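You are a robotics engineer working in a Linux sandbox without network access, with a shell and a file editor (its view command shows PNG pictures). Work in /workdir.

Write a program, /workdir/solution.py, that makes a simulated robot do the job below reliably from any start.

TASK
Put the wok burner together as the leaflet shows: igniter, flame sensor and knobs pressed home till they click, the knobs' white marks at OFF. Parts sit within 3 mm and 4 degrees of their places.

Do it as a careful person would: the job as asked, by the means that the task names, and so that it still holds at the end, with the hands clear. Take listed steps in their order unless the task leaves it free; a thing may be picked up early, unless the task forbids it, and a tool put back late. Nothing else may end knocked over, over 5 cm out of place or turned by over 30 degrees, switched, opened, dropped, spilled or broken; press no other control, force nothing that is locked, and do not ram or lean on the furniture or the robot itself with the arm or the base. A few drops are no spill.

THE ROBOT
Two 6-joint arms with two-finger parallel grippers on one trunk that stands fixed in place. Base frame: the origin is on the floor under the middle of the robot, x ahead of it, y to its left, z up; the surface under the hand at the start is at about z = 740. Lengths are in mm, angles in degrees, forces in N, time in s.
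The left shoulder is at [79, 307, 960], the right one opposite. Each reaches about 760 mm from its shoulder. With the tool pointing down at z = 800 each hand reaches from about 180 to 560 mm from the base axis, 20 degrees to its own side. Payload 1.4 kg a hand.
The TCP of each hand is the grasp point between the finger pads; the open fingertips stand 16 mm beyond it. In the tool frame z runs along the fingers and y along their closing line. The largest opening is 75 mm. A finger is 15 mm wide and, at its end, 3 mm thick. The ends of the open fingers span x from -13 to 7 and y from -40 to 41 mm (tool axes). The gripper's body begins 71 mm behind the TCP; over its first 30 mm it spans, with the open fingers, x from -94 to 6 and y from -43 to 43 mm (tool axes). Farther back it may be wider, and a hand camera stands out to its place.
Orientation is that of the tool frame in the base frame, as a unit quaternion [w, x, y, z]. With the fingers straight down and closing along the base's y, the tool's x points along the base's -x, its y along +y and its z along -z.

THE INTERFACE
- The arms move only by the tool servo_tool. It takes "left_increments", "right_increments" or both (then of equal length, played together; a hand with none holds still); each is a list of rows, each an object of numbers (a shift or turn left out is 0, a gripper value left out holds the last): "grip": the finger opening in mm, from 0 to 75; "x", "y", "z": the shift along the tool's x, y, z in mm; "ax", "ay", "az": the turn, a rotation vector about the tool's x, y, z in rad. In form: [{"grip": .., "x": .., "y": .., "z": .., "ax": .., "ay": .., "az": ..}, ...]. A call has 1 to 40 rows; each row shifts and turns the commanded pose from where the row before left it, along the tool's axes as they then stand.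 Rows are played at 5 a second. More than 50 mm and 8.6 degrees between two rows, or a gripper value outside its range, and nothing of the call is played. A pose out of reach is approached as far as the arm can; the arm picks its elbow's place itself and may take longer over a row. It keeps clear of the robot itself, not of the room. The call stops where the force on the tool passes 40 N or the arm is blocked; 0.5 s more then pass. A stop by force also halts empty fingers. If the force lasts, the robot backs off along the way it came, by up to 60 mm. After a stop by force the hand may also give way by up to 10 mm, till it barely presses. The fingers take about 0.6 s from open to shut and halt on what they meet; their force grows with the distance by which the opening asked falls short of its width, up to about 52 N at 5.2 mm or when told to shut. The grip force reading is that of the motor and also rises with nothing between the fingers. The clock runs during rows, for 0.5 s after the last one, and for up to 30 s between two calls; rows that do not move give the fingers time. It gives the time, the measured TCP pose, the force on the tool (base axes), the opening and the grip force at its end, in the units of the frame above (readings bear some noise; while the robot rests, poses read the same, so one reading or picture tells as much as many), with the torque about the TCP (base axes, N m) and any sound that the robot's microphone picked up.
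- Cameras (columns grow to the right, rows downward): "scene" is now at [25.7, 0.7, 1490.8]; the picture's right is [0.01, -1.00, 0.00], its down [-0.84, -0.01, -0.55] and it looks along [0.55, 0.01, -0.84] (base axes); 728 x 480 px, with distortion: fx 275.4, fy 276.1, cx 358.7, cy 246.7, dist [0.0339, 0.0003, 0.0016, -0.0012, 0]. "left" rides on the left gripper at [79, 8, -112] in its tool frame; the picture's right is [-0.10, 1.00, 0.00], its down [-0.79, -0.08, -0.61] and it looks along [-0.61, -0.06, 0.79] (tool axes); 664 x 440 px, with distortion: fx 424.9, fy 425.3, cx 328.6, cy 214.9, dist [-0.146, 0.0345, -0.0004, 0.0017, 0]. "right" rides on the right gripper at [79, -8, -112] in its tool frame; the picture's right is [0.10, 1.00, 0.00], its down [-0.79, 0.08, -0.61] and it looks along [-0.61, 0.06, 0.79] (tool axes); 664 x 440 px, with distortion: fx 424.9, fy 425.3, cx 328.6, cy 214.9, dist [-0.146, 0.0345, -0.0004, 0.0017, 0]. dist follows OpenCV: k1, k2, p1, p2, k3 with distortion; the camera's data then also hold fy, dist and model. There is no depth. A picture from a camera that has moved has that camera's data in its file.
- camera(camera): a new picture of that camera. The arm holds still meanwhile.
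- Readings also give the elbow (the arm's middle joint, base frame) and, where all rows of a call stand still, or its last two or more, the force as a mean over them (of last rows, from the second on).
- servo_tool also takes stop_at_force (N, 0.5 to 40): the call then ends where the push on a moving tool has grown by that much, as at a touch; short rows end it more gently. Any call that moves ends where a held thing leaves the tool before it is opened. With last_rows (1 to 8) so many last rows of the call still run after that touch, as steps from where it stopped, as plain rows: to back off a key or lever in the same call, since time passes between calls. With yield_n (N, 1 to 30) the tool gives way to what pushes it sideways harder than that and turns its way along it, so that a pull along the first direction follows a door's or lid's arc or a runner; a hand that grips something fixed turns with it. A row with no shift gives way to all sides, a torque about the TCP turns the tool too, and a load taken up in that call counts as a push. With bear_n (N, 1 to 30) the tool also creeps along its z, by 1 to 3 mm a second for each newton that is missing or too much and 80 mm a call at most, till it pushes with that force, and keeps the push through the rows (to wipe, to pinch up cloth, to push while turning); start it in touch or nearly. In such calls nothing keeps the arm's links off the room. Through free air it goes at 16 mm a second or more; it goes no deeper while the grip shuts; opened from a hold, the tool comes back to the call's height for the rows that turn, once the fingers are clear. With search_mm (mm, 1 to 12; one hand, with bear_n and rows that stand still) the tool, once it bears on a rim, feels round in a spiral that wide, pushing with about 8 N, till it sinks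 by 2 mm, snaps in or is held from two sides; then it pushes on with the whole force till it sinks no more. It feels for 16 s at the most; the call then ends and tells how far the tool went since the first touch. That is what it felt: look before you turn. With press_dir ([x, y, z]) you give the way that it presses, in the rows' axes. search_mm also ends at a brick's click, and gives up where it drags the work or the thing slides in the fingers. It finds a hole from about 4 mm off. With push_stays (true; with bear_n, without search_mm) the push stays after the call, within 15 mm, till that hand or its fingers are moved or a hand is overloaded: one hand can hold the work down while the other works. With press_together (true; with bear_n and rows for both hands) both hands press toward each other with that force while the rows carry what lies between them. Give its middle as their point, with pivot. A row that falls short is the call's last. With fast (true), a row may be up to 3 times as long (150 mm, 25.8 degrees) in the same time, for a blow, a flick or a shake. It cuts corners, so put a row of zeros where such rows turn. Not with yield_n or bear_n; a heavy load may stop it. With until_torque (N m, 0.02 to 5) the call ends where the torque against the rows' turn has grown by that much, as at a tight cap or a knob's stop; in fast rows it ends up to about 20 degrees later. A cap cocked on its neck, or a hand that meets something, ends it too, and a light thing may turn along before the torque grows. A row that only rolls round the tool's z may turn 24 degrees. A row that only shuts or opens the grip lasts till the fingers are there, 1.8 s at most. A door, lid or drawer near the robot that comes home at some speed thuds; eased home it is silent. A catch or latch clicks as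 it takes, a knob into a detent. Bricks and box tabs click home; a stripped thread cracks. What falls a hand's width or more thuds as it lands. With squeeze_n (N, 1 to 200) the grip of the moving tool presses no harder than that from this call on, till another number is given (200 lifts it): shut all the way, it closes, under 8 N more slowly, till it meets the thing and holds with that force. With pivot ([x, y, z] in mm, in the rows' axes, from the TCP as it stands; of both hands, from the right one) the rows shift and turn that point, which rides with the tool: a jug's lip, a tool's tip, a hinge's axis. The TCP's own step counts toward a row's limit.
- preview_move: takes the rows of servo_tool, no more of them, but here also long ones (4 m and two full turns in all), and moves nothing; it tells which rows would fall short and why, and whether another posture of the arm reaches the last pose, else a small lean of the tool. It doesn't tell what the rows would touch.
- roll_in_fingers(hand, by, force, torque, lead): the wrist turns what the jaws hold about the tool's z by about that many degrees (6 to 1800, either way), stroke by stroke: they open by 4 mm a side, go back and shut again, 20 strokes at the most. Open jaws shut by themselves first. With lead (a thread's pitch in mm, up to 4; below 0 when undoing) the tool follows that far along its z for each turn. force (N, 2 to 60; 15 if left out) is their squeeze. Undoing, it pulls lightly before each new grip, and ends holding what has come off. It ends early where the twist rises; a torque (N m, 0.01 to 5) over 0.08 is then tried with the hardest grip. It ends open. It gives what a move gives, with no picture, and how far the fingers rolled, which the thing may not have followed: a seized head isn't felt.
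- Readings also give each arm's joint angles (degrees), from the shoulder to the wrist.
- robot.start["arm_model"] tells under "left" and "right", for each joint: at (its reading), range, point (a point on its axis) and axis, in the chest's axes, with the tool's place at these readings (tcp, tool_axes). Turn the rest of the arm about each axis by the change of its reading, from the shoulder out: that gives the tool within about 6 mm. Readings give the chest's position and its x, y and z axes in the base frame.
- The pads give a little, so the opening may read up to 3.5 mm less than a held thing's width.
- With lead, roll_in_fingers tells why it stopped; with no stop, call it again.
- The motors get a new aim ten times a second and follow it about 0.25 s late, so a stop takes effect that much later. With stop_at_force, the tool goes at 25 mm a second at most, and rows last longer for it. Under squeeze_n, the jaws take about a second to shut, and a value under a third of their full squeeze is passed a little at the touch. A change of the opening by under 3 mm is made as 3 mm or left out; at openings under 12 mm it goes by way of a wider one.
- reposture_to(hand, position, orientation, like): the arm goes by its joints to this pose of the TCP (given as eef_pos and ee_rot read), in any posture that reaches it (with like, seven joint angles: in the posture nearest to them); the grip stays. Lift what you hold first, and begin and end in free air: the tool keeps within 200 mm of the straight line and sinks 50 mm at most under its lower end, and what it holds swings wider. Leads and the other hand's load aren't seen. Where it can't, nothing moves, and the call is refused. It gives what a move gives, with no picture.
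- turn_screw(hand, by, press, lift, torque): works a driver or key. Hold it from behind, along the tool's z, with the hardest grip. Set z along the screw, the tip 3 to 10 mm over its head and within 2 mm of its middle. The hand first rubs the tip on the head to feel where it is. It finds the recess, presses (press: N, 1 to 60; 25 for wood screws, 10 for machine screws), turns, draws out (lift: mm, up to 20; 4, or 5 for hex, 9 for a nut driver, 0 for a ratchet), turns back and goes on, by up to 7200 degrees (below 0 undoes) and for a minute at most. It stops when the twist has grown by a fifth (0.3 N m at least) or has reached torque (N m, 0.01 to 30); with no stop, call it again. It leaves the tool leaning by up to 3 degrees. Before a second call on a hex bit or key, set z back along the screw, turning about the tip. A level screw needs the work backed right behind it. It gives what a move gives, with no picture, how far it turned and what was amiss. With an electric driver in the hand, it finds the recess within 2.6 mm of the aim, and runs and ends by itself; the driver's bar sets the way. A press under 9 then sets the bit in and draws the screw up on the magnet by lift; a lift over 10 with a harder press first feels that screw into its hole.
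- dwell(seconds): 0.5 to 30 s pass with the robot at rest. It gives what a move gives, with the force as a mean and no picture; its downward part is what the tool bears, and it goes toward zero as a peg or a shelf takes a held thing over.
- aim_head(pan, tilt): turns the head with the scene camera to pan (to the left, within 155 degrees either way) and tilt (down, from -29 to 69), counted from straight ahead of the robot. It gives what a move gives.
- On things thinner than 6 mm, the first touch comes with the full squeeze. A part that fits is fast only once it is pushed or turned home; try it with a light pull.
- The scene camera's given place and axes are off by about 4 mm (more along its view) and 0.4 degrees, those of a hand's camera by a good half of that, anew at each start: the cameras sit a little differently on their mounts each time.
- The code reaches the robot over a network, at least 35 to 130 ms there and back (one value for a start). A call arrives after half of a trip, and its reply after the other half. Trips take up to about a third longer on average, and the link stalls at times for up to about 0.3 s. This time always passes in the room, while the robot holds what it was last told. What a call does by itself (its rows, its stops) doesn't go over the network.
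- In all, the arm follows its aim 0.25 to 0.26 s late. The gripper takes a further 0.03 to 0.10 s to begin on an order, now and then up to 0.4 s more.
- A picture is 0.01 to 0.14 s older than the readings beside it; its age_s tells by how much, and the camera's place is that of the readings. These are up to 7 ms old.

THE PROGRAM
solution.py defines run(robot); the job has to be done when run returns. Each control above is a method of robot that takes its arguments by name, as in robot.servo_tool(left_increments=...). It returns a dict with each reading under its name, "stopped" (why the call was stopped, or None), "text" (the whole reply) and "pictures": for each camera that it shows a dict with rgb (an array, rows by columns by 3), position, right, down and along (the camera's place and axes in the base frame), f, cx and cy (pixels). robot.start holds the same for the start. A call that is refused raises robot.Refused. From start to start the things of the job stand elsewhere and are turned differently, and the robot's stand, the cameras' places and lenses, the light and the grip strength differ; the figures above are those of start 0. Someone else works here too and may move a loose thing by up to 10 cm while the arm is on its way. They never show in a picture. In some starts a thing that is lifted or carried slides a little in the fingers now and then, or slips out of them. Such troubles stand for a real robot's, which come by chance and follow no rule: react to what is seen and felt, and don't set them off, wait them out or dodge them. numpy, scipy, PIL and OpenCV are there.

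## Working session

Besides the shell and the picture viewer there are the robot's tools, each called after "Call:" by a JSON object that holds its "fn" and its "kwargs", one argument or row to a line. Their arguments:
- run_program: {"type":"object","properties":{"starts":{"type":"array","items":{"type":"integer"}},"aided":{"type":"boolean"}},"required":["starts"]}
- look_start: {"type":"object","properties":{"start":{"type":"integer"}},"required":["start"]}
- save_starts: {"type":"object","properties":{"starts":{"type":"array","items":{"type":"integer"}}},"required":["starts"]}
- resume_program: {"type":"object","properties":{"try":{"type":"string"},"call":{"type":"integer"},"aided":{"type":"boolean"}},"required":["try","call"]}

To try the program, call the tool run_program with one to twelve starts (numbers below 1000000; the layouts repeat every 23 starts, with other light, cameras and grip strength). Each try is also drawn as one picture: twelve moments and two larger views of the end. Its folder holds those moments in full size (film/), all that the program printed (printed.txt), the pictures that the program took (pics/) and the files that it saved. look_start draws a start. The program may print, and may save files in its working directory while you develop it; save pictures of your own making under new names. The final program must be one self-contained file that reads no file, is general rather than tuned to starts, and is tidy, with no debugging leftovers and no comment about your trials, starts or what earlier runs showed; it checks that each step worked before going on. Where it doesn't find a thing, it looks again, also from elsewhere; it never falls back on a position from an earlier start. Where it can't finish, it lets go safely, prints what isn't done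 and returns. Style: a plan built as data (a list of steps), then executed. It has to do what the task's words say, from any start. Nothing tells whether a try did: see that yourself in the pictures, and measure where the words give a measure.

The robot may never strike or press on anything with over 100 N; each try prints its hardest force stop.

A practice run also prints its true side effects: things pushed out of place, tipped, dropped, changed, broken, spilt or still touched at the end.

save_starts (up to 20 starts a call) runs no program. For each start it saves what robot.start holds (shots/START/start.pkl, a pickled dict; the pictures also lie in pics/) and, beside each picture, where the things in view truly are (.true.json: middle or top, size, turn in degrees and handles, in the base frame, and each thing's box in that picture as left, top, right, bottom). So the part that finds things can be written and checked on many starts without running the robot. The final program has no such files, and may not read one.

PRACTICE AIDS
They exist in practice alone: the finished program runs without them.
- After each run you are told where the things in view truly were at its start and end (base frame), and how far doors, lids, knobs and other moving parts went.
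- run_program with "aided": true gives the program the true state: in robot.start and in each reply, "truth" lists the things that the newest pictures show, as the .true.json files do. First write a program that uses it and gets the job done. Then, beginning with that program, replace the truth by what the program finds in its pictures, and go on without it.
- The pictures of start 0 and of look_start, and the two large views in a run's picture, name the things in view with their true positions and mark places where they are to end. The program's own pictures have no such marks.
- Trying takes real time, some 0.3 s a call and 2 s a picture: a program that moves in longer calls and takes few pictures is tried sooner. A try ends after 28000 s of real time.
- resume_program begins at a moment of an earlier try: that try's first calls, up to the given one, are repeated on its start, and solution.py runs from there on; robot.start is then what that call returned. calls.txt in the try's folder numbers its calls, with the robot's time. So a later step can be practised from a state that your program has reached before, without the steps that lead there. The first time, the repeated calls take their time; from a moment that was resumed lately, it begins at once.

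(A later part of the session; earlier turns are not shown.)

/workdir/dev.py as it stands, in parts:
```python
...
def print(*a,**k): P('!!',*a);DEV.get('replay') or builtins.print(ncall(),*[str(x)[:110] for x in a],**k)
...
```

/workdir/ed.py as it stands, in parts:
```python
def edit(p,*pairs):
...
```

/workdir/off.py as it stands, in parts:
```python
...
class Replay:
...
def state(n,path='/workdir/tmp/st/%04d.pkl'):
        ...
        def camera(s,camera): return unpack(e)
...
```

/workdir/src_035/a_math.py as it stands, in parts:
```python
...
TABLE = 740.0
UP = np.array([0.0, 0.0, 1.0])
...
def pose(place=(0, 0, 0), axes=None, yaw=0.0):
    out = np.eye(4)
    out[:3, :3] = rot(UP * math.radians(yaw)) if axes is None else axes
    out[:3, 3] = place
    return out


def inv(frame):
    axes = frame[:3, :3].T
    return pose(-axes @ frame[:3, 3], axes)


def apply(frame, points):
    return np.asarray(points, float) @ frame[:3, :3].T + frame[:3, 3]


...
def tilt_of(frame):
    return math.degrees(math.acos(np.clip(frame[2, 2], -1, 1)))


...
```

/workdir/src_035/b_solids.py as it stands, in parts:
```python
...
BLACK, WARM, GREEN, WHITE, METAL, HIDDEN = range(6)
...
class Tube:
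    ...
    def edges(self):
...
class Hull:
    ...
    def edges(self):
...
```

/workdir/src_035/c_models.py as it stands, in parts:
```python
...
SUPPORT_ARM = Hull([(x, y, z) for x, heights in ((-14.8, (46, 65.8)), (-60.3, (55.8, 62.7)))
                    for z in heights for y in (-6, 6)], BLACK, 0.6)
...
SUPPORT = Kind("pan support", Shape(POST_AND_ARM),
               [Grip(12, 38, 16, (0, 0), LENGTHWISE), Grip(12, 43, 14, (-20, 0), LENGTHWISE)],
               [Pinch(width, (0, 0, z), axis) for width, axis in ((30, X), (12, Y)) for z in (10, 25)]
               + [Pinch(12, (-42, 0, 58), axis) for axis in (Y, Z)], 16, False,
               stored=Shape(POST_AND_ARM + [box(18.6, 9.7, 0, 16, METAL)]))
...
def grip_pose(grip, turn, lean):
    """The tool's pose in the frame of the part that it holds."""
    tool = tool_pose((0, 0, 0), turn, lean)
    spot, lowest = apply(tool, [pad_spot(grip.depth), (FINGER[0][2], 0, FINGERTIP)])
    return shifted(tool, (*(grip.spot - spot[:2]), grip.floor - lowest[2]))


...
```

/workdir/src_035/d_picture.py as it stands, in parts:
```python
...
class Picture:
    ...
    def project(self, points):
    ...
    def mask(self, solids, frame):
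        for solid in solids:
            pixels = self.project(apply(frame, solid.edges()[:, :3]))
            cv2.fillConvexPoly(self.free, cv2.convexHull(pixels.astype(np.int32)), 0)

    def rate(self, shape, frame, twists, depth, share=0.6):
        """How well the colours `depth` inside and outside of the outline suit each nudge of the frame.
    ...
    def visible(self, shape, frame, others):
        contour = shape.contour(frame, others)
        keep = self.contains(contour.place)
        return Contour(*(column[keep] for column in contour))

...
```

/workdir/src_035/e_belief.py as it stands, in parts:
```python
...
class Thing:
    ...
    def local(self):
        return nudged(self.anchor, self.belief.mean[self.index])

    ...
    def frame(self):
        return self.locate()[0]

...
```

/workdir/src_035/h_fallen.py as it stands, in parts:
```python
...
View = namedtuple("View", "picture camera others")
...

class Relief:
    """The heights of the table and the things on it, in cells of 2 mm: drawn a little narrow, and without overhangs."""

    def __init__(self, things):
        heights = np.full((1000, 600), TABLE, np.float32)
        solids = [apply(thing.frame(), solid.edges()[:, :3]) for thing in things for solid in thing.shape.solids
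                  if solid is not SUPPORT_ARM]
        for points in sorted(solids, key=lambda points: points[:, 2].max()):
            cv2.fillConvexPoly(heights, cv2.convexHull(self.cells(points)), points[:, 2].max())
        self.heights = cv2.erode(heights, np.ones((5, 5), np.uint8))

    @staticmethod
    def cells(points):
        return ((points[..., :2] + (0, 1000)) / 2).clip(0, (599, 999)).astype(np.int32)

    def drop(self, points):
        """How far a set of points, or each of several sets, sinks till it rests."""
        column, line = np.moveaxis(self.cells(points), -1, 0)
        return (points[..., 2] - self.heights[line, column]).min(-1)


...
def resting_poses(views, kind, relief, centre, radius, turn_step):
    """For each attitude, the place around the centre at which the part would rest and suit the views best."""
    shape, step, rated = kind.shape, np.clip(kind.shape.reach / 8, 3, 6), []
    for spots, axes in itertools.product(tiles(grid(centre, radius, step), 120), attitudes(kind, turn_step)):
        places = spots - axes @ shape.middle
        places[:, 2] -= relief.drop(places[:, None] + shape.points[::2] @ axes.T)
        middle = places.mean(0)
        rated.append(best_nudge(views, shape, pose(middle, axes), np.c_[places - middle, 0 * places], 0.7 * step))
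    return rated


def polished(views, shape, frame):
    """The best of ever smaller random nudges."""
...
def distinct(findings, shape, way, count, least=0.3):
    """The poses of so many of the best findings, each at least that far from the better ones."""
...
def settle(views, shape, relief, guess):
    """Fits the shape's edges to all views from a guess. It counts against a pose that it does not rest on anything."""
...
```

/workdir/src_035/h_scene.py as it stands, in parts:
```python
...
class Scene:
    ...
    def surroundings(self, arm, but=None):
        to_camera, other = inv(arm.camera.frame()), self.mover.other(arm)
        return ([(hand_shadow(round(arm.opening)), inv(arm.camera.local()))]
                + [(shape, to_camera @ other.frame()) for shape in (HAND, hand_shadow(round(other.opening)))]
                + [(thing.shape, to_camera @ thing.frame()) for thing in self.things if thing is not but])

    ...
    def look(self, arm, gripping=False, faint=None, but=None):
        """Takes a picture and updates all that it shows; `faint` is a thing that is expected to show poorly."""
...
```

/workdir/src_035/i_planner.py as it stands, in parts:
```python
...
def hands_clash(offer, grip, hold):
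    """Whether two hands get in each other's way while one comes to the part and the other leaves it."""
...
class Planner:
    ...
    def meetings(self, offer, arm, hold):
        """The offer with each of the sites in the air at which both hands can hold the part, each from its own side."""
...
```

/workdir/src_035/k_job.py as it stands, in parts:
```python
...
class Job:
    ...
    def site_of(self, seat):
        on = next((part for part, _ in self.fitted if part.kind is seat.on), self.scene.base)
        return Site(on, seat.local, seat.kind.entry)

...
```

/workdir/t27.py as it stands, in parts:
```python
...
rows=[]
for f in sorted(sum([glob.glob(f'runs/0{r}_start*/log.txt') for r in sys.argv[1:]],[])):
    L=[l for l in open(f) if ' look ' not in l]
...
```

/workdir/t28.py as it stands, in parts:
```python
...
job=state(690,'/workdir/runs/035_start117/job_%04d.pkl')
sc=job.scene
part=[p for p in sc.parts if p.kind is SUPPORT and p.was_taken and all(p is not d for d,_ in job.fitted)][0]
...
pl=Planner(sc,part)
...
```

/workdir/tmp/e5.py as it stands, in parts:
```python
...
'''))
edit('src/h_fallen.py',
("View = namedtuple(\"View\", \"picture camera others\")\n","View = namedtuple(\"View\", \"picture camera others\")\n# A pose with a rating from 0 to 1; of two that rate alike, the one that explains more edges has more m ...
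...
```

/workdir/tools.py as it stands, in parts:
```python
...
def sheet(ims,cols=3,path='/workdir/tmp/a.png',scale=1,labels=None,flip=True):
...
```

```bash
cd /workdir && cat >> t28.py <<'E'
print('-----')
for o in of: print(o.arm.side,o.grip,round(o.cost,1),o.hold[:3,2].round(2),o.hold[:3,0].round(2))
for arm in sc.mover.arms:
  for grip in SUPPORT.grips:
    for turn in grip.turns:
      for lean in range(-15,60,15):
        hold=grip_pose(grip,turn,lean)
        r=[]
        for o in of:
            if o.arm is arm: continue
            if o.hold[:3,2]@hold[:3,2]>=0.3: r.append('face')
            elif hands_clash(o,grip,hold): r.append('clash')
            else: r.append(round(min([h.cost for h in pl.meetings(o,arm,hold)],default=-1),1))
        print(arm.side,grip.floor,turn,lean,r)
print([ (job.site_of(s).local[:3,3]) for s in job.free_seats])
print(part.mishaps)
E
python t28.py 2>&1 | sed -n '/-----/,$p' | cut -c1-220 | head -90
```

```text
-----
right Pinch(width=30, spot=(0, 0, 25), axis=0) 1.8 [ 0.    0.97 -0.26] [0.   0.26 0.97]
right Pinch(width=30, spot=(0, 0, 10), axis=0) 3.2 [ 0.    0.97 -0.26] [0.   0.26 0.97]
left Pinch(width=12, spot=(-42, 0, 58), axis=2) 5.7 [-0.71  0.71  0.  ] [0.71 0.71 0.  ]
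right Pinch(width=30, spot=(0, 0, 25), axis=0) 5.5 [ 0.    0.71 -0.71] [0.   0.71 0.71]
right Pinch(width=12, spot=(-42, 0, 58), axis=2) 5.0 [-0.71  0.71  0.  ] [0.71 0.71 0.  ]
right Pinch(width=30, spot=(0, 0, 10), axis=0) 6.4 [ 0.    0.71 -0.71] [0.   0.71 0.71]
right Pinch(width=12, spot=(-42, 0, 58), axis=2) 8.8 [-0.26  0.97  0.  ] [-0.97 -0.26  0.  ]
left 38 0 -15 ['clash', 'clash', 'face', 'clash', 'face', 'clash']
left 38 0 0 ['clash', 'clash', 'face', 'clash', 'face', 'clash']
left 38 0 15 ['clash', 'clash', 'face', 'clash', 'face', 'clash']
left 38 0 30 ['clash', 'clash', 'face', 'clash', 'face', 'clash']
left 38 0 45 ['clash', 'clash', 'face', 'clash', 'face', 'clash']
left 38 180 -15 ['clash', 'clash', 'face', 'clash', 'face', 'clash']
left 38 180 0 ['clash', 'clash', 'face', 'clash', 'face', 'clash']
left 38 180 15 ['clash', 'clash', 'face', 'clash', 'face', 'clash']
left 38 180 30 ['clash', 'clash', 'face', 'face', 'face', 'clash']
left 38 180 45 ['clash', 'clash', 'face', 'face', 'face', 'clash']
left 43 0 -15 ['clash', 'clash', 'face', 'clash', 'face', 'clash']
left 43 0 0 ['clash', 'clash', 'face', 'clash', 'face', 'clash']
left 43 0 15 ['clash', 'clash', 'face', 'clash', 'face', 'clash']
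left 43 0 30 ['clash', 'clash', 'face', 'clash', 'face', 'clash']
left 43 0 45 ['clash', 'clash', 'face', 'clash', 'face', 'clash']
left 43 180 -15 ['clash', 'clash', 'face', 'clash', 'face', 'clash']
left 43 180 0 ['clash', 'clash', 'face', 'clash', 'face', 'clash']
left 43 180 15 ['clash', 'clash', 'face', 'clash', 'face', 'clash']
left 43 180 30 ['clash', 'clash', 'face', 'face', 'face', 'clash']
left 43 180 45 ['clash', 'clash', 'face', 'face', 'face', 'clash']
right 38 0 -15 ['clash']
right 38 0 0 ['clash']
right 38 0 15 ['clash']
right 38 0 30 ['clash']
right 38 0 45 ['clash']
right 38 180 -15 ['clash']
right 38 180 0 ['clash']
right 38 180 15 ['clash']
right 38 180 30 ['face']
right 38 180 45 ['face']
right 43 0 -15 ['clash']
right 43 0 0 ['clash']
right 43 0 15 ['clash']
right 43 0 30 ['clash']
right 43 0 45 ['clash']
right 43 180 -15 ['clash']
right 43 180 0 ['clash']
right 43 180 15 ['clash']
right 43 180 30 ['face']
right 43 180 45 ['face']
[array([-74.25, -44.25,  70.  ]), array([ 74.25, -44.25,  70.  ]), array([ -55., -110.,   74.]), array([  55., -110.,   74.])]
[(<off.Arm object at 0x7fa7f07901a0>, array([[ -0.62,   0.7 ,   0.35, 381.17],
       [  0.61,   0.71,  -0.35,  79.9 ],
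       [ -0.5 ,  -0.  ,  -0.87, 865.37],
       [  0.  ,   0.  ,   0.  ,   1.  ]])), (<off.Arm object at 0x7fa7f07901a0>, array([[ -0.6 ,   0.54,   0.59, 447.18],
       [  0.7 ,   0.71,   0.06,  -7.71],
       [ -0.39,   0.45,  -0.81, 897.71],
       [  0.  ,   0.  ,   0.  ,   1.  ]]))]
```

```bash
cd /workdir && for d in runs/03[1-5]_*; do grep -H -E "left the tool|slipped|HANDOVER|no hand can" $d/log.txt | sed -E 's/ +/ /g; s/runs\///; s/\/log.txt//; s/Trying to fit the //; s/a move was stopped in row [0-9]+//; s/; the commanded.*//' | cut -c1-130; done
```

```text
031_start100:398 692 !! pan support:  (left hand): the held thing left the tool
031_start86:203 415 !! outer crown:  (left hand): the held thing left the tool
031_start87:235 451 !! inner crown:  (left hand): the held thing left the tool
031_start87:271 525 !! inner cap: no hand can take it.
031_start87:507 935 !! pan support:  (left hand): the held thing left the tool
031_start87:748 2315 HANDOVER to left lean 15 at [349.9 -0. 911.7] tilt 50.9 yaw 170.5 cost 15
031_start88:263 455 !! inner crown:  (left hand): the held thing left the tool
031_start88:681 1117 !! pan support:  (left hand): the held thing left the tool
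031_start88:697 1178 HANDOVER to left lean 30 at [349.6 0.2 913.1] tilt 56.8 yaw 160.4 cost 15
032_start106:153 318 !! burner body:  (left hand): the held thing left the tool
032_start108:448 804 !! pan support:  (right hand): the held thing left the tool
033_start102:854 1471 HANDOVER to left lean 30 at [350.3 0.2 919. ] tilt 30.0 yaw -90.0 cost 45
033_start111:638 1148 !! pan support:  (right hand): the held thing left the tool
033_start112:241 494 !! inner cap: no hand can take it.
035_start117:163 339 !! burner body:  (left hand): the held thing left the tool
035_start117:415 789 !! pan support:  (left hand): the held thing left the tool
035_start117:668 2223 !! pan support: no hand can take it.
035_start117:675 2272 !! pan support: no hand can take it.
035_start117:682 2322 !! pan support: no hand can take it.
035_start117:689 2371 !! pan support: no hand can take it.
035_start122:376 678 !! pan support:  (left hand): the held thing left the tool
035_start122:395 745 HANDOVER to left lean 45 at [349.6 0.2 908.7] tilt 7.5 yaw -90.1 cost 22
035_start124:340 624 !! pan support:  (right hand): the held thing left the tool
```

```bash
cd /workdir && cat src/d_picture.py src/e_belief.py; cat t10.py
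```

```text
# ---------------------------------------------------------------- pictures (all poses are in the camera's frame)

Fit = namedtuple("Fit", "frame information pull score count evidence")


def tints(colour):
    """Lightness, warmth and greenness."""
    red, green, blue = np.moveaxis(colour, -1, 0)
    total = red + green + blue + 30
    return np.stack([np.log(total), (red - blue) / total, (green - np.maximum(red, blue)) / total], axis=-1)


def likeness(look, inside, outside):
    """From 0 to 1: how well the tints on both sides suit the outline of a thing of that look."""
    light, warm, green = np.moveaxis(inside - outside, -1, 0)
    on_green = outside[..., 2] > 0.05
    white = np.where(on_green, np.minimum(-15 * green, 5 * light + 1.7), np.maximum(5 * light, -3 * light))
    black = np.maximum(-4 * light, on_green * np.minimum(-15 * green, 1.5 - 4 * light))
    return np.select([look == BLACK, look == WARM, look == GREEN], [black, 12 * warm, 25 * green], white).clip(0, 1)


class Picture:
    def __init__(self, shot):
        self.rgb = cv2.GaussianBlur(np.asarray(shot["rgb"], np.float32), (0, 0), 0.6)
        self.focal = np.array([shot["f"], shot.get("fy", shot["f"])])
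        self.centre = np.array([shot["cx"], shot["cy"]])
        self.dist = np.asarray(shot.get("dist", np.zeros(5)), float)
        self.size = np.array(self.rgb.shape[1::-1])
        self.tints = tints(self.rgb)
        self.free = np.pad(np.ones(self.size[::-1] - 4, np.uint8), 2)

    def project(self, points):
        depth = np.maximum(points[..., 2], 1e-3)
        x, y = np.clip(points[..., 0] / depth, -1.3, 1.3), np.clip(points[..., 1] / depth, -1.0, 1.0)
        k1, k2, p1, p2, k3 = self.dist
        r = x * x + y * y
        scale = 1 + r * (k1 + r * (k2 + r * k3))
        return np.stack([x * scale + 2 * p1 * x * y + p2 * (r + 2 * x * x),
                         y * scale + p1 * (r + 2 * y * y) + 2 * p2 * x * y], axis=-1) * self.focal + self.centre

    def contains(self, points, margin=4):
        pixels = self.project(points)
        return ((pixels > margin) & (pixels < self.size - 1 - margin)).all(-1) & (points[..., 2] > 20)

    def mask(self, solids, frame):
        for solid in solids:
            pixels = self.project(apply(frame, solid.edges()[:, :3]))
            cv2.fillConvexPoly(self.free, cv2.convexHull(pixels.astype(np.int32)), 0)

    def rate(self, shape, frame, twists, depth, share=0.6):
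        """How well the colours `depth` inside and outside of the outline suit each nudge of the frame.

        It counts against a nudge that less than this share of the outline is in the open.
        """
        contour = shape.contour(frame)
        chosen = np.flatnonzero(contour.is_outline)
        chosen = chosen[::len(chosen) // 70 + 1]
        look, turns = contour.look[chosen], Rotation.from_rotvec(twists[:, 3:]).as_matrix()
        found, free = [], 1
        for side in (-1, 1):
            arms = contour.place[chosen] + side * depth * contour.out[chosen] - frame[:3, 3]
            pixels = self.project(arms @ turns.transpose(0, 2, 1) + (frame[:3, 3] + twists[:, :3])[:, None])
            u, v = np.moveaxis((pixels + 0.5).clip(0, self.size - 1).astype(int), -1, 0)
            found.append(self.tints[v, u])
            free = free * self.free[v, u]
        coloured = np.maximum(found[0][..., 1] / 0.1, found[0][..., 2] / 0.04)
        own = np.select([look == WARM, look == GREEN], [found[0][..., 1] / 0.1, 1], 2 - coloured).clip(0, 1)
        if shape.is_glossy:
            own = np.maximum(own, 2 * own.mean(1, keepdims=True) - 0.5).clip(0, 1)
        return (likeness(look, *found) * own * free).sum(1) / np.maximum(free.sum(1), share * len(chosen) + 1)

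    def slopes(self, contour, origin):
        """For each edge point: its pixel, its outward normal, and how far a twist moves it along that normal."""
        pixels = self.project(contour.place)
        moves = np.stack([self.project(contour.place + 0.1 * axis) - pixels for axis in np.eye(3)], axis=2) / 0.1
        normals = unit(np.einsum("nij,nj->ni", moves, contour.along)[:, ::-1] * [-1, 1])
        slopes = np.einsum("ni,nij->nj", normals, moves)
        side = np.where((slopes * contour.out).sum(1) < 0, -1, 1)[:, None]
        return pixels, normals * side, np.c_[slopes, np.cross(contour.place - origin, slopes)] * side

    def nearest_edges(self, contour, pixels, normals, scale):
        """Along each normal: the offset of the most likely edge, and how likely it is."""
        steps = np.arange(-int(3 * scale) - 3, int(3 * scale) + 4.0)
        line = pixels[:, None] + steps[:, None] * normals[:, None]
        aside = 1.3 * normals[:, None, ::-1] * [-1, 1]
        strips = [cv2.remap(self.rgb, (line + k * aside).astype(np.float32), None, cv2.INTER_LINEAR,
                            borderMode=cv2.BORDER_REPLICATE) for k in (-1, 0, 1)]
        colour = sum(strips) / 3
        step = np.linalg.norm(colour[:, 1:-3] - colour[:, 3:-1], axis=2)
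        sideways = np.linalg.norm(strips[0] - strips[2], axis=2)[:, 2:-2]
        contrast = np.maximum(step - 0.7 * sideways, 0) ** 2 / (colour.mean(2)[:, 2:-2] + 12)
        suits = likeness(contour.look[:, None], tints(colour[:, :-4]), tints(colour[:, 4:]))
        match = contrast / (contrast + 1.5) * np.where(contour.is_outline[:, None], suits, 0.4)
        before, here, after = step[:, :-2], step[:, 1:-1], step[:, 2:]
        offsets = steps[3:-3] + (0.5 * (before - after) / np.minimum(before - 2 * here + after, -1e-6)).clip(-0.5, 0.5)
        weights = match[:, 1:-1] * (here >= before) * (here > after) * np.exp(-0.5 * (offsets / scale) ** 2)
        best = np.arange(len(pixels)), weights.argmax(1)
        return offsets[best], weights[best]

    def visible(self, shape, frame, others):
        contour = shape.contour(frame, others)
        keep = self.contains(contour.place)
        return Contour(*(column[keep] for column in contour))

    def fit(self, shape, expected, covariance, others, frame, scale):
        """Draws the shape from `frame` onto the edges, first from `scale` pixels away, mindful of what was expected."""
        drawn = None
        for scale in [*np.geomspace(scale, 1.3, 2 + int(2.5 * math.log(scale))), 1.3]:
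            if drawn is None or np.abs(gap(drawn, frame) * [1, 1, 1, 50, 50, 50]).max() > 1:
                drawn, contour = frame, self.visible(shape, frame, others)
            if len(contour.place) < 8:
                return Fit(frame, np.zeros((6, 6)), np.zeros(6), 0.0, 0, 0.0)
            moved = contour._replace(place=apply(frame @ inv(drawn), contour.place))
            pixels, normals, slopes = self.slopes(moved, frame[:3, 3])
            offsets, weights = self.nearest_edges(contour, pixels, normals, scale)
            trust = weights / (0.5 * scale ** 2 + shape.tolerance ** 2 * (slopes[:, :3] ** 2).sum(1))
            information = slopes.T @ (slopes * trust[:, None])
            pull = slopes.T @ (trust * offsets) + information @ gap(expected, frame)
            twist = covariance @ np.linalg.solve(np.eye(6) + information @ covariance, pull)
            frame = nudged(expected, twist)
        found, count = np.minimum(weights / 0.5, 1), contour.is_outline.sum()
        return Fit(frame, information, pull - information @ twist, found[contour.is_outline].sum() / (count + 2), count,
                   found.sum())

    def follow(self, shape, expected, covariance, others):
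        """The best fit near the expected pose; where that is vague, poses are tried at random first."""
        slopes = self.slopes(self.visible(shape, expected, others), expected[:3, 3])[2]
        doubt = math.sqrt(((slopes @ covariance) * slopes).sum() / max(len(slopes), 1))
        fits = [self.fit(shape, expected, covariance, others, expected, np.clip(1.5 * doubt, 2, 8))]
        if doubt > 2 and fits[0].score < 0.8:
            values, vectors = np.linalg.eigh(covariance)
            draws = np.random.default_rng(0).normal(0, 1.4, (2500, 6))
            twists = (draws * np.sqrt(values.clip(0))) @ vectors.T
            scale = np.clip(0.4 * doubt, 3, 6)
            ratings = self.rate(shape, expected, twists, scale * expected[2, 3] / self.focal[0])
            for k in np.argsort(0.002 * (draws ** 2).sum(1) - ratings)[:3]:
                fits.append(self.fit(shape, expected, covariance, others, nudged(expected, twists[k]), scale))
        return max(fits, key=lambda fit: fit.evidence)


# ---------------------------------------------------------------- what is believed about poses

def sigmas(shift, turn):
    """Six standard deviations, from one or three in mm and one or three in degrees."""
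    return np.r_[np.broadcast_to(shift, 3), np.radians(np.broadcast_to(turn, 3))]


def carried(slopes, arm):
    """How a frame moves that rides at the offset `arm` on a frame that moves by `slopes`."""
    return np.vstack([slopes[:3] + np.cross(slopes[3:].T, arm).T, slopes[3:]])


def turned(frame):
    return np.kron(np.eye(2), frame[:3, :3])


def sight_noise(shape, frame):
    """How far a fit may be off as a whole, because the shape is not quite true."""
    sight, turn = unit(frame[:3, 3]), shape.tolerance / shape.reach
    noise = np.diag(np.repeat([shape.tolerance ** 2, turn ** 2], 3))
    noise[:3, :3] += np.outer(sight, sight) * (turn * np.linalg.norm(frame[:3, 3])) ** 2
    return noise


class Belief:
    """A Kalman filter over the small corrections to every pose and to the arms' readings."""

    def __init__(self):
        self.mean, self.covariance = np.zeros(0), np.zeros((0, 0))

    def reserve(self, deviations):
        index = np.arange(len(deviations)) + len(self.mean)
        self.mean = np.r_[self.mean, np.zeros(len(index))]
        self.covariance = np.pad(self.covariance, (0, len(index)))
        self.fade(index, 0.0, deviations)
        return index

    def fade(self, index, kept, deviations):
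        """Forgets all but the share `kept` of what is known about these corrections."""
        self.mean[index] *= kept
        self.covariance[index] *= kept
        self.covariance[:, index] *= kept
        self.covariance[index, index] += (1 - kept ** 2) * np.square(deviations)

    def learn(self, observe, fit, noise):
        """Takes in a fit of the pose that observe() gives together with its slopes."""
        prior = self.mean
        for _ in range(3):
            frame, slopes = observe()
            spread = slopes @ self.covariance @ slopes.T + noise
            gain = self.covariance @ slopes.T @ np.linalg.inv(np.eye(6) + fit.information @ spread)
            self.mean = prior + gain @ (fit.pull - fit.information @ (gap(fit.frame, frame) + slopes @ (prior - self.mean)))
        covariance = self.covariance - gain @ fit.information @ slopes @ self.covariance
        self.covariance = (covariance + covariance.T) / 2

    def locate(self):
        """The root of all poses: the robot's base frame."""
        return np.eye(4), np.zeros((6, len(self.mean)))


class Thing:
    """A shape whose pose is estimated relative to what carries it."""

    def __init__(self, belief, shape, kind=None):
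        self.belief, self.shape, self.kind = belief, shape, kind
        self.is_round = bool(kind and kind.is_round)
        self.index = belief.reserve(np.zeros(6))
        self.parent, self.anchor, self.score, self.mishaps = None, np.eye(4), None, []
        self.was_seen = self.was_missed = self.was_taken = self.has_clicked = False

    def put(self, parent, anchor, deviations):
        self.parent, self.anchor = parent, anchor
        self.belief.fade(self.index, 0.0, deviations)

    def local(self):
        return nudged(self.anchor, self.belief.mean[self.index])

    def locate(self):
        """The pose, and how it changes with the belief's corrections."""
        outer, slopes = self.parent.locate()
        frame = outer @ self.local()
        slopes = carried(slopes, frame[:3, 3] - outer[:3, 3])
        slopes[:, self.index] += turned(outer)
        return frame, slopes

    def frame(self):
        return self.locate()[0]

    def middle(self):
        return apply(self.frame(), self.shape.middle)

    def relative_to(self, other):
        (frame, slopes), (outer, outer_slopes) = self.locate(), other.locate()
        return inv(outer) @ frame, turned(outer).T @ (slopes - carried(outer_slopes, frame[:3, 3] - outer[:3, 3]))

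    def attach(self, parent):
        change = np.eye(len(self.belief.mean))
        self.anchor, change[self.index] = self.relative_to(parent)
        self.parent = parent
        self.belief.mean[self.index] = 0
        self.belief.covariance = change @ self.belief.covariance @ change.T

    def loosen(self, deviations, about=(0, 0, 0)):
        """Allows for a move along and around the parent's axes, through the thing's own point `about`."""
        moves = carried(np.diag(deviations), -self.local()[:3, :3] @ about)
        self.belief.covariance[np.ix_(self.index, self.index)] += moves @ moves.T

    def expected(self, camera):
        """The pose at which the camera should see the thing, and its covariance."""
        frame, slopes = self.relative_to(camera)
        return frame, slopes @ self.belief.covariance @ slopes.T + sight_noise(self.shape, frame)

    def fit(self, picture, camera, others):
        return picture.follow(self.shape, *self.expected(camera), others)

    def learn(self, camera, fit):
        self.belief.learn(lambda: self.relative_to(camera), fit, sight_noise(self.shape, fit.frame))


import off
from off import *
KINDS={k.name:k for k in (BODY,OUTER_CROWN,CAP_RING,INNER_CROWN,INNER_CAP,SUPPORT,IGNITER,SENSOR,KNOB)}
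st,first=int(sys.argv[1]),int(sys.argv[2]);s,log=rec(22,st)[:2]
S=[]
for f in sorted(glob.glob(f'tmp/st22_{st}/0*.pkl')):
    n=int(f[-8:-4])
    if n<first: continue
    sc,arm,gr=off.state(n,f'/workdir/tmp/st22_{st}/%04d.pkl');pic=sc.look(arm);S.append((n,sc,arm,pic))
ims=[]
for t in log[-1][2]['truth']:
    k=IGNITER if 'igniter' in t['name'] else KNOB if 'knob' in t['name'] else KINDS.get(t['name'])
    if not k or (t['tilt']<8 and k not in (INNER_CAP,KNOB)): continue
    if len(sys.argv)>3 and not any(a in k.name for a in sys.argv[3:]): continue
    c=np.array(t['centre']);c+={1:((-10,13,0),(11,13,0))}.get(st,((-8,-22,0),)*2)[int(c[1]<0)];V=[]
    for n,sc,arm,pic in S:
        cam=arm.camera.frame();p=apply(inv(cam),c)
        if pic.contains(p[None],30)[0] and pic.free[tuple(pic.project(p).astype(int)[::-1])]:
            import copy;pic=copy.deepcopy(pic)
            for th in sc.things: pic.mask([so for so in th.shape.solids if so.look==k.shape.solids[0].look],inv(cam)@th.frame())
            V.append((np.linalg.norm(p),n,View(pic,cam,sc.surroundings(arm)),sc))
    if not V: continue
    V.sort(key=lambda v:v[0]);ch=[V[0]]
    for _ in range(2): ch.append(max(V,key=lambda v:min(np.linalg.norm(v[2].camera[:3,3]-o[2].camera[:3,3])+.01 for o in ch)/v[0]**3))
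    rel=Relief(V[0][3].things);t0=time.time()
    g=resting_poses([ch[0][2]],k,rel,c[:2]+(40,30),165,90);t1=time.time()
    print(k.name,c,t['yaw'],t['tilt'],'views',[(v[1],int(v[0])) for v in ch],'coarse',[(int(np.linalg.norm(apply(f,k.shape.middle)-c)),round(max(float(x.rating) for x in g if x.frame is f),2)) for f in distinct(g,k.shape,2*k.shape.reach,4)],'%.0fs'%(t1-t0))
    r,f,_=make_out([v[2] for v in ch],k,rel,c+(8,-8,0))
    if f is None: print('   none');continue
    P=apply(f,k.shape.points);print('   -> %.2f'%r,apply(f,k.shape.middle).round(1),'box',((P.min(0)+P.max(0))/2).round(1),'tilt %.0f yaw %.0f'%(tilt_of(f),yaw_of(f)),'drop %.1f'%rel.drop(P),'%.0fs'%(time.time()-t1),flush=True)
    for v in ch:
        pic,cam,oth=v[2];co=pic.visible(k.shape,inv(cam)@f,oth);u=pic.project(apply(inv(cam),c)).astype(int)
        im=cv2.resize((255*(pic.rgb/255.)**.7).astype(np.uint8),None,fx=2,fy=2,interpolation=cv2.INTER_CUBIC)
        for p in pic.project(co.place): a,b=((p+.5)*2-.5).round().astype(int);im[b:b+2,a:a+2]=(255,0,0)
        im=np.pad(im,((160,160),(160,160),(0,0)));ims.append(im[2*u[1]:2*u[1]+320,2*u[0]:2*u[0]+320])
sheet(ims[::3],8,flip=True,scale=0.45)
```

```bash
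cd /workdir && (timeout 560 python rp.py 35 117 416 441 2>&1 | cut -c1-100 | grep -v look; rm -rf tmp/st117; cp -r tmp/st tmp/st117; ls tmp/st117 | tr '\n' ' '); cat x_drop.py mkres.py; cat src/b_solids.py | sed -n '95,179p'
```

```text
422  809 MADE OUT pan support [429.  14. 870.] 0.48 [450.7   4.1 874.6] tilt 35.3 yaw 154.3 [([461.0
431  867 MADE OUT pan support [476.  99. 850.] 0.32 [473.6  86.9 853.4] tilt 19.0 yaw 103.8 [([462.0
437  905 MADE OUT pan support [357.  83. 841.] 0.29 [395.6  88.1 837.2] tilt 59.2 yaw -102.1 []
0418.pkl 0420.pkl 0422.pkl 0425.pkl 0427.pkl 0429.pkl 0431.pkl 0433.pkl 0435.pkl 0437.pkl 0440.pkl 0442.pkl job_0416.pkl QUIET=True
def _run(rec):
    job=Job(rec);job.survey();sc=job.scene;mv=job.mover;H=job.hands;rng=np.random.default_rng(int(abs(rec.start['left_eef_pos'][0])*10))
    try: sc.find([p for p in sc.parts if p.kind is KNOB])
    except Failed: pass
    todo=[p for k in (INNER_CAP,INNER_CROWN,CAP_RING,IGNITER,SENSOR,KNOB,SUPPORT) for p in [p for p in sc.parts if p.kind is k and p in sc.things][:2]]
    for p in todo:
        try:
            here=p.frame();tray=min(sc.trays,key=lambda t:abs(t.frame()[1,3]-here[1,3]))
            site=Site(tray,inv(pose(tray.frame()[:3,3],sc.base.frame()[:3,:3]))@here,p.kind.entry)
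            hop=Planner(sc,p).first_hop([],site)
            if not hop: continue
            arm=hop.arm;DEV.pop('part',0)
            try:
                H.take(p,hop);mv.glide(arm,shifted(arm.aim,(p.kind.entry+10)*UP),5)
                place=np.array([np.clip(here[0,3],440,540),np.clip(here[1,3],tray.frame()[1,3]-60,tray.frame()[1,3]+60),TABLE+100])
                if p.kind is SUPPORT: tool=shifted(arm.frame(),np.array([0,rng.choice([-25,25]),45]))
                else: tool=tool_pose(place+(40*UP if p.kind in(INNER_CAP,CAP_RING,INNER_CROWN) else 0),arm.outward(place),rng.uniform(100,125) if p.kind in(INNER_CAP,CAP_RING,INNER_CROWN) else rng.uniform(50,80))
                mv.travel(arm,tool)
            finally:
                if arm.load: arm.load=None;p.attach(sc.belief);sc.things.remove(p)
                mv.grip(arm,70);mv.glide(arm,shifted(arm.aim,60*UP),20)
        except Failed as f: print(nm(p),f)
    P('DROPPED');T={}
    def note():
        for t in rec.log[-1][2].get('truth') or []:
            if 'base' not in t['name'] and 'tray' not in t['name']: T[t['name'],tuple(np.array(t['centre'])//8)]=t
    for tray in sc.trays:
        for v in sc.tray_views(tray,FIRST_VIEWS+[(200,0,0)]): sc.seek([],*v);note()
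    done=[]
    for t in sorted(T.values(),key=lambda t:t['centre'][1]):
        c=np.array(t['centre'])
        if (t['tilt']>8 or 'cap' in t['name'] or 'knob' in t['name'] or 'inner' in t['name']) and c[2]>700 and all(np.linalg.norm(c-d)>10 for d in done):
            done.append(c);print(t['name'],t['centre'],t['yaw'],t['tilt'])
            try:
                sc.seek([],c[:2],270);P('VIEW',t['name'],t['centre'],t['yaw'],t['tilt'])
            except Failed as f: print(f)
# python mkres.py JOB.pkl [exp.py]: dev solution that goes on from a saved job (use resume_program at that call)
import sys,base64,os
os.system('cat src/[a-y]_*.py src/zz_rec.py dev.py > solution.py')
with open('solution.py','a') as f:
    f.write('STATE=%r\n'%base64.b64encode(open(sys.argv[1],'rb').read()))
    f.write('''
def experiment(job):
    global Job,build_plan
    plan=build_plan(job);first=2+len(job.fitted)
    build_plan=lambda _:plan[first:];Job=type('Job',(),{'__init__':lambda s,r:None,'__module__':job.__class__.__module__})
    class Same(job.__class__):
        def __new__(c,r): return job
    Job=job.__class__;new,init=Job.__new__,Job.__init__
    Job.__new__=staticmethod(lambda c,*a:job if a else object.__new__(c));Job.__init__=lambda s,r:None
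    _run0(DEV['rec'])
_run0=_run
def _run(rec):
    job,DEV['call0']=loads(base64.b64decode(STATE));DEV['job']=job
    for a in job.mover.arms:
        if not hasattr(a,'swivel'): a.swivel=0;a.slack=np.zeros(6)
    if not hasattr(job.mover,'middle'): job.mover.middle=np.mean([t.frame()[1,3] for t in job.scene.trays]);job.mover.parked=set()
    experiment(job)
''')
    if len(sys.argv)>2: f.write(open(sys.argv[2]).read())
os.system('python -m pyflakes solution.py 2>/dev/null | grep -v redefin | head')
        return (points @ self.planes[:, :3].T + self.planes[:, 3]).max(1)


def box(half_x, half_y, low, high, look, frame=np.eye(4), rounding=0.8):
    corners = list(itertools.product((-half_x, half_x), (-half_y, half_y), (low, high)))
    return Hull(apply(frame, corners), look, rounding)


def stroke(corners, facing, look):
    """The border of a flat patch; seen from the side that it faces, the patch lies on the left."""
    corners, rows = np.asarray(corners, float), []
    for a, b in zip(corners, corners[1:]):
        along = unit(b - a)
        out = unit(np.cross(along, facing))
        points = a + (b - a) * (0.05 + 0.9 * spread(np.linalg.norm(b - a)))
        rows.append(edge_rows(points, along, unit(0.01 * out + facing), unit(0.01 * out - facing), 0.0, look))
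    return np.vstack(rows)


def rectangle(x0, x1, y0, y1, height, look):
    return stroke([(x, y, height) for x, y in ((x0, y0), (x1, y0), (x1, y1), (x0, y1), (x0, y0))], UP, look)


Contour = namedtuple("Contour", "place along out look is_outline")


class Shape:
    """Solids and painted borders that belong together, true to within `tolerance`. Glossy walls mirror the tray."""

    def __init__(self, solids, borders=(), tolerance=0.15, is_glossy=False):
        self.solids, self.tolerance, self.is_glossy = solids, tolerance, is_glossy
        shown = [solid for solid in solids if solid.look != HIDDEN]
        self.tubes = [solid for solid in shown if isinstance(solid, Tube) and solid.high - solid.low > 4]
        self.rows = np.vstack([solid.edges() for solid in shown] + list(borders))
        self.points = np.vstack([solid.edges() for solid in solids] + list(borders))[:, :3]
        self.middle = (self.points.min(0) + self.points.max(0)) / 2
        self.reach = np.linalg.norm(self.points - self.middle, axis=1).max() + 3
        self.top = self.points[:, 2].max()

    def contour(self, frame, others=()):
        """The edge points that an eye at the origin sees of the shape at `frame`, among other placed shapes."""
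        eye = inv(frame)[:3, 3]
        rows = np.vstack([self.rows] + [tube.flanks(eye) for tube in self.tubes])
        point, along, one, two = (rows[:, k:k + 3] for k in (0, 3, 6, 9))
        sight, look = unit(eye - point), rows[:, 13].astype(int)
        facing = np.c_[(one * sight).sum(1), (two * sight).sum(1)]
        is_outline = facing.min(1) < 0.08
        middle, out = unit(one + two), unit(np.cross(along, sight))
        out *= np.where((out * middle).sum(1) < 0, -1, 1)[:, None]
        bulge = np.where(is_outline[:, None], out, middle)
        place = point + rows[:, 12:13] * (bulge - middle / np.maximum((one * middle).sum(1), 0.3)[:, None])
        before, beside = apply(frame, point + 0.5 * bulge + 0.8 * sight), apply(frame, point + 1.5 * out)
        keep = np.flatnonzero((facing.max(1) > 0.03) & (np.abs((along * sight).sum(1)) < 0.95))
        for other, other_frame in [(self, frame), *others]:
            back = inv(other_frame)
            keep = keep[~other.blocks(apply(back, before[keep]), back[:3, 3])]
            is_outline[keep] &= ~other.blocks(apply(back, 3 * beside[keep]), back[:3, 3], look[keep])
        return Contour(apply(frame, place[keep]), along[keep] @ frame[:3, :3].T, out[keep] @ frame[:3, :3].T,
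                       look[keep], (is_outline & (look != METAL))[keep])

    def blocks(self, points, eye, looks=None):
        """Which lines from the points to the eye meet a solid (of their own look, if looks are given)."""
        way = eye - points
        t = (((self.middle - points) * way).sum(1) / (way * way).sum(1)).clip(0, 1)
        near = np.linalg.norm(points + t[:, None] * way - self.middle, axis=1) < self.reach
        out = np.zeros(len(points), bool)
        for solid in self.solids:
            asked = near if looks is None else near & (looks == solid.look)
            if asked.any():
                out[asked] |= solid.blocks(points[asked], eye)
        return out

    def distance(self, points):
        return min(solid.distance(points).min() for solid in self.solids)


def clearance(shape, frame, other, other_frame):
    """Roughly the gap between two placed shapes; below zero where they overlap."""
    relative = inv(other_frame) @ frame
    apart = np.linalg.norm(apply(relative, shape.middle) - other.middle) - shape.reach - other.reach
    if apart > 10:
        return apart
    return min(other.distance(apply(relative, shape.points)), shape.distance(apply(inv(relative), other.points)))
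```

```bash
cd /workdir && cat > /tmp/e1.py <<'E'
from ed import edit
edit('src/h_fallen.py',
(('class Relief:','    @staticmethod'),'''class Relief:
    """The heights of the table and the things on it, under and on overhangs; in cells of 2 mm, drawn a little narrow."""

    def __init__(self, things):
        layers = np.full((2, 1000, 600), TABLE, np.float32)
        solids = [(apply(thing.frame(), solid.edges()[:, :3]), solid is SUPPORT_ARM)
                  for thing in things for solid in thing.shape.solids]
        for points, hangs_over in sorted(solids, key=lambda pair: pair[0][:, 2].max()):
            for layer in layers[hangs_over:]:
                cv2.fillConvexPoly(layer, cv2.convexHull(self.cells(points)), points[:, 2].max())
        self.under, self.over = (cv2.erode(layer, np.ones((5, 5), np.uint8)) for layer in layers)

'''),
('''        return (points[..., 2] - self.heights[line, column]).min(-1)''',
'''        to_over, to_under = (points[..., 2] - layer[line, column] for layer in (self.over, self.under))
        return np.where(to_over > -7, to_over, to_under).min(-1)'''),
('''        places = spots - axes @ shape.middle
        places[:, 2] -= relief.drop(places[:, None] + shape.points[::2] @ axes.T)
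''','''        places = np.vstack([spots, spots + 2 * TABLE * UP]) - axes @ shape.middle
        places[:, 2] -= relief.drop(places[:, None] + shape.points[::2] @ axes.T)
        places = np.unique(places.round(1), axis=0)
'''))
E
cat ed.py; PYTHONPATH=. python /tmp/e1.py; sed -n 8,35p src/h_fallen.py
cat > t29.py <<'E'
import off,copy
from off import *
def view(n,part_of=lambda sc:[p for p in sc.parts if p.kind is SUPPORT and p.was_taken and p not in sc.things][0]):
    sc,arm,gr=off.state(n,'/workdir/tmp/st117/%04d.pkl');pic=sc.look(arm);cam=arm.camera.frame()
    for th in sc.things: pic.mask([so for so in th.shape.solids if so.look==BLACK],inv(cam)@th.frame())
    return sc,View(pic,cam,sc.surroundings(arm)),part_of(sc)
V=[view(n) for n in (418,420,422)];sc,_,part=V[-1];V=[v[1] for v in V]
rel=Relief(sc.things);k=SUPPORT;c=np.array([488.7,16.6,872.4]);spot=np.array([429.,14,870])
def show(gs): return [(int(np.linalg.norm(apply(f,k.shape.middle)-c)),int(tilt_of(f))) for f in gs]
for name,views,rad,step in (('3 close',V,110,90),('1 wide',[view(425)[1]],165,90),('3 close',V,110,45),('3 close',V,100,30)):
    t0=time.time();g=resting_poses(views,k,rel,spot,rad,step);d=distinct(g,k.shape,k.shape.reach,12)
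    P=[polished(views,k.shape,x) for x in d]
    print(name,rad,step,'%.0fs'%(time.time()-t0),show(d),[round(float(p.rating),2) for p in P],show([p.frame for p in P]),flush=True)
E
python t29.py
```

```text
def edit(p,*pairs):
    p='/workdir/'+p;s=open(p).read()
    for a,b in pairs:
        if isinstance(a,tuple):
            i=s.index(a[0]);j=s.index(a[1],i) if a[1] else len(s);s=s[:i]+b+s[j:]
        else:
            assert s.count(a)==1,(p,a,s.count(a));s=s.replace(a,b)
    open(p,'w').write(s)

class Relief:
    """The heights of the table and the things on it, under and on overhangs; in cells of 2 mm, drawn a little narrow."""

    def __init__(self, things):
        layers = np.full((2, 1000, 600), TABLE, np.float32)
        solids = [(apply(thing.frame(), solid.edges()[:, :3]), solid is SUPPORT_ARM)
                  for thing in things for solid in thing.shape.solids]
        for points, hangs_over in sorted(solids, key=lambda pair: pair[0][:, 2].max()):
            for layer in layers[hangs_over:]:
                cv2.fillConvexPoly(layer, cv2.convexHull(self.cells(points)), points[:, 2].max())
        self.under, self.over = (cv2.erode(layer, np.ones((5, 5), np.uint8)) for layer in layers)

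    @staticmethod
    def cells(points):
        return ((points[..., :2] + (0, 1000)) / 2).clip(0, (599, 999)).astype(np.int32)

    def drop(self, points):
        """How far a set of points, or each of several sets, sinks till it rests."""
        column, line = np.moveaxis(self.cells(points), -1, 0)
        to_over, to_under = (points[..., 2] - layer[line, column] for layer in (self.over, self.under))
        return np.where(to_over > -7, to_over, to_under).min(-1)


def grid(centre, radius, step):
    return np.mgrid[-radius:radius:step, -radius:radius:step, 0:1].reshape(3, -1).T + (*centre[:2], 0)


3 close 110 90 9s [(107, 90), (101, 89), (112, 89), (122, 89), (103, 180), (130, 0), (74, 90), (106, 90), (98, 90), (95, 90), (107, 90), (104, 0)] [0.37, 0.32, 0.35, 0.3, 0.39, 0.32, 0.4, 0.29, 0.29, 0.46, 0.32, 0.3] [(110, 92), (108, 87), (117, 88), (128, 98), (93, 167), (131, 22), (75, 92), (105, 101), (99, 94), (102, 92), (108, 91), (107, 3)]
1 wide 165 90 10s [(77, 180), (97, 0), (212, 0), (101, 89), (225, 180), (220, 89), (210, 89), (185, 180), (229, 89), (185, 0), (76, 90), (184, 89)] [0.91, 0.81, 0.75, 0.81, 0.54, 0.48, 0.68, 0.4, 0.67, 0.42, 0.89, 0.67] [(86, 139), (93, 12), (222, 10), (96, 95), (223, 160), (223, 89), (219, 99), (185, 169), (227, 86), (194, 14), (80, 123), (184, 85)]
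3 close 110 45 39s [(107, 90), (89, 45), (107, 90), (141, 135), (101, 89), (111, 45), (112, 89), (63, 134), (84, 135), (131, 90), (122, 90), (113, 135)] [0.41, 0.33, 0.37, 0.29, 0.32, 0.37, 0.35, 0.35, 0.39, 0.28, 0.29, 0.36] [(107, 87), (94, 44), (110, 92), (135, 134), (108, 87), (114, 65), (117, 88), (63, 137), (84, 125), (127, 73), (122, 93), (110, 117)]
3 close 100 30 82s [(92, 29), (79, 29), (85, 119), (134, 89), (121, 89), (111, 90), (126, 119), (47, 150), (104, 29), (112, 150), (131, 90), (77, 90)] [0.4, 0.32, 0.38, 0.4, 0.37, 0.47, 0.3, 0.3, 0.43, 0.31, 0.39, 0.4] [(90, 37), (79, 36), (84, 121), (132, 94), (123, 91), (112, 77), (127, 116), (44, 144), (107, 32), (118, 141), (135, 89), (76, 94)]
```

```bash
cd /workdir && cat > t29b.py <<'E'
exec(open('t29.py').read().split('for name')[0])
F=pose((487.32,55.69,879.33),Rotation.from_matrix([[-0.83,0.11,-0.54],[0.55,0.17,-0.82],[0,-0.98,-0.2]]).as_matrix())
print('drop',rel.drop(apply(F,k.shape.points)))
f=settle(V,k.shape,rel,F);print(f.rating,f.merit,apply(f.frame,k.shape.middle));F=f.frame
ims=[]
for pic,cam,oth in V+[view(425)[1]]:
    print([pic.rate(k.shape,inv(cam)@F,np.zeros((1,6)),d,s)[0].round(2) for d in (2,4.2) for s in (0.6,0.25)])
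    im=(255*(pic.rgb/255.)**.7).astype(np.uint8);im[pic.free==0]=im[pic.free==0]*[1,.6,.6]
    im=cv2.resize(im,None,fx=2,fy=2,interpolation=cv2.INTER_CUBIC);co=pic.visible(k.shape,inv(cam)@F,oth)
    for p,o in zip(pic.project(co.place),co.is_outline): a,b=((p+.5)*2-.5).round().astype(int);im[b:b+2,a:a+2]=(0,255,0) if o else (0,200,255)
    u=pic.project(apply(inv(cam),c)).astype(int);im=np.pad(im,((200,200),(200,200),(0,0)));ims.append(im[2*u[1]:2*u[1]+400,2*u[0]:2*u[0]+400])
sheet(ims,4,flip=True,scale=1)
E
python t29b.py
```

```text
drop -4.444844373532646
0.7588016405132161 2.3684326124360524 [488.87  16.1  872.99]
[np.float64(0.29), np.float64(0.65), np.float64(0.29), np.float64(0.65)]
[np.float64(0.34), np.float64(0.77), np.float64(0.26), np.float64(0.6)]
[np.float64(0.43), np.float64(0.98), np.float64(0.39), np.float64(0.9)]
[np.float64(0.0), np.float64(0.0), np.float64(0.0), np.float64(0.0)]
```

View /workdir/tmp/a.png

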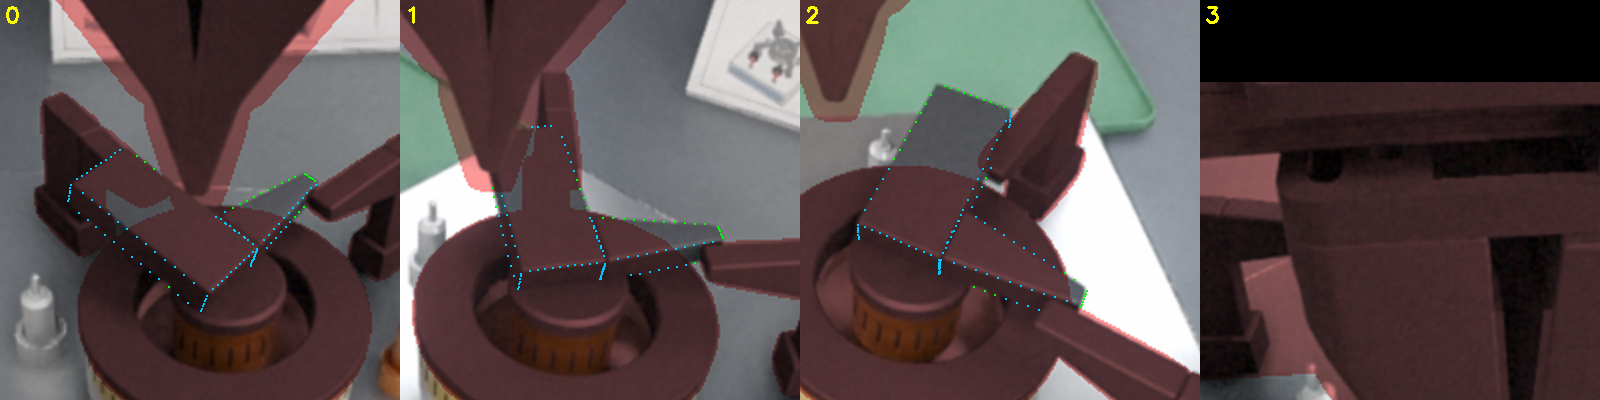

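```bash
cd /workdir && for d in runs/03[1-5]_*; do awk -v d=$d '/left the tool/{f=1;n=0;print d,$1} f&&/MADE OUT/{n++; if(n==1)first=$0; last=$0} f&&/TAKE/{print "  n=" n; print "  " first; if(n>1)print "  " last; f=0}' $d/log.txt | sed -E 's/ +/ /g; s/runs\///; s/MADE OUT//; s/ \[\(.*//; s/\[ /[/g' | cut -c1-130; done
```

```text
031_start100 398
 n=1
 405 711  pan support [378. 43. 858.] 0.67 [369.1 32.2 846.3] tilt 3.7 yaw -132.4
031_start86 203
 n=1
 210 433  outer crown [407. 347. 763.] 0.98 [413.6 345.8 752.8] tilt 0.9 yaw 3.4
031_start87 235
 n=1
 242 467  inner crown [608. 500. 762.] 0.97 [607.1 493.1 757.8] tilt 1.1 yaw -3.5
031_start87 507
 n=26
 514 955  pan support [425. 57. 855.] 0.54 [401.2 14.9 850.2] tilt 131.0 yaw -96.5 []
 737 2266  pan support [382. 537. 765.] 0.16 [389.1 542.9 782.2] tilt 173.9 yaw -175.5 []
031_start88 263
 n=1
 270 472  inner crown [604. 474. 762.] 0.97 [610.4 478.4 757.5] tilt 0.1 yaw 4.2
031_start88 681
 n=1
 688 1136  pan support [401. 55. 844.] 0.90 [376.6 72.5 817. ] tilt 91.6 yaw -158.7
032_start106 153
 n=1
 160 336  burner body [576. 312. 771.] 0.98 [578.4 315.4 761.4] tilt 0.3 yaw -89.6
032_start108 448
 n=1
 455 823  pan support [519. -288. 775.] 0.67 [542.1 -299.9 779.9] tilt 8.3 yaw -88.7
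033_start111 638
 n=1
 645 1166  pan support [534. -150. 787.] 0.66 [539.4 -159.7 773.2] tilt 2.8 yaw -91.1
035_start117 163
 n=1
 170 356  burner body [558. 260. 773.] 0.97 [565.9 261. 761.2] tilt 0.3 yaw 92.1
035_start117 415
 n=26
 422 809  pan support [429. 14. 870.] 0.48 [450.7 4.1 874.6] tilt 35.3 yaw 154.3
 646 2149  pan support [493. -449. 781.] 0.00 False []
035_start122 376
 n=1
 383 699  pan support [431. -40. 842.] 0.92 [391.7 -23.2 824.5] tilt 50.6 yaw -40.9
035_start124 340
 n=1
 347 643  pan support [469. -174. 786.] 0.66 [469.9 -187.2 776. ] tilt 1.4 yaw -87.9
```

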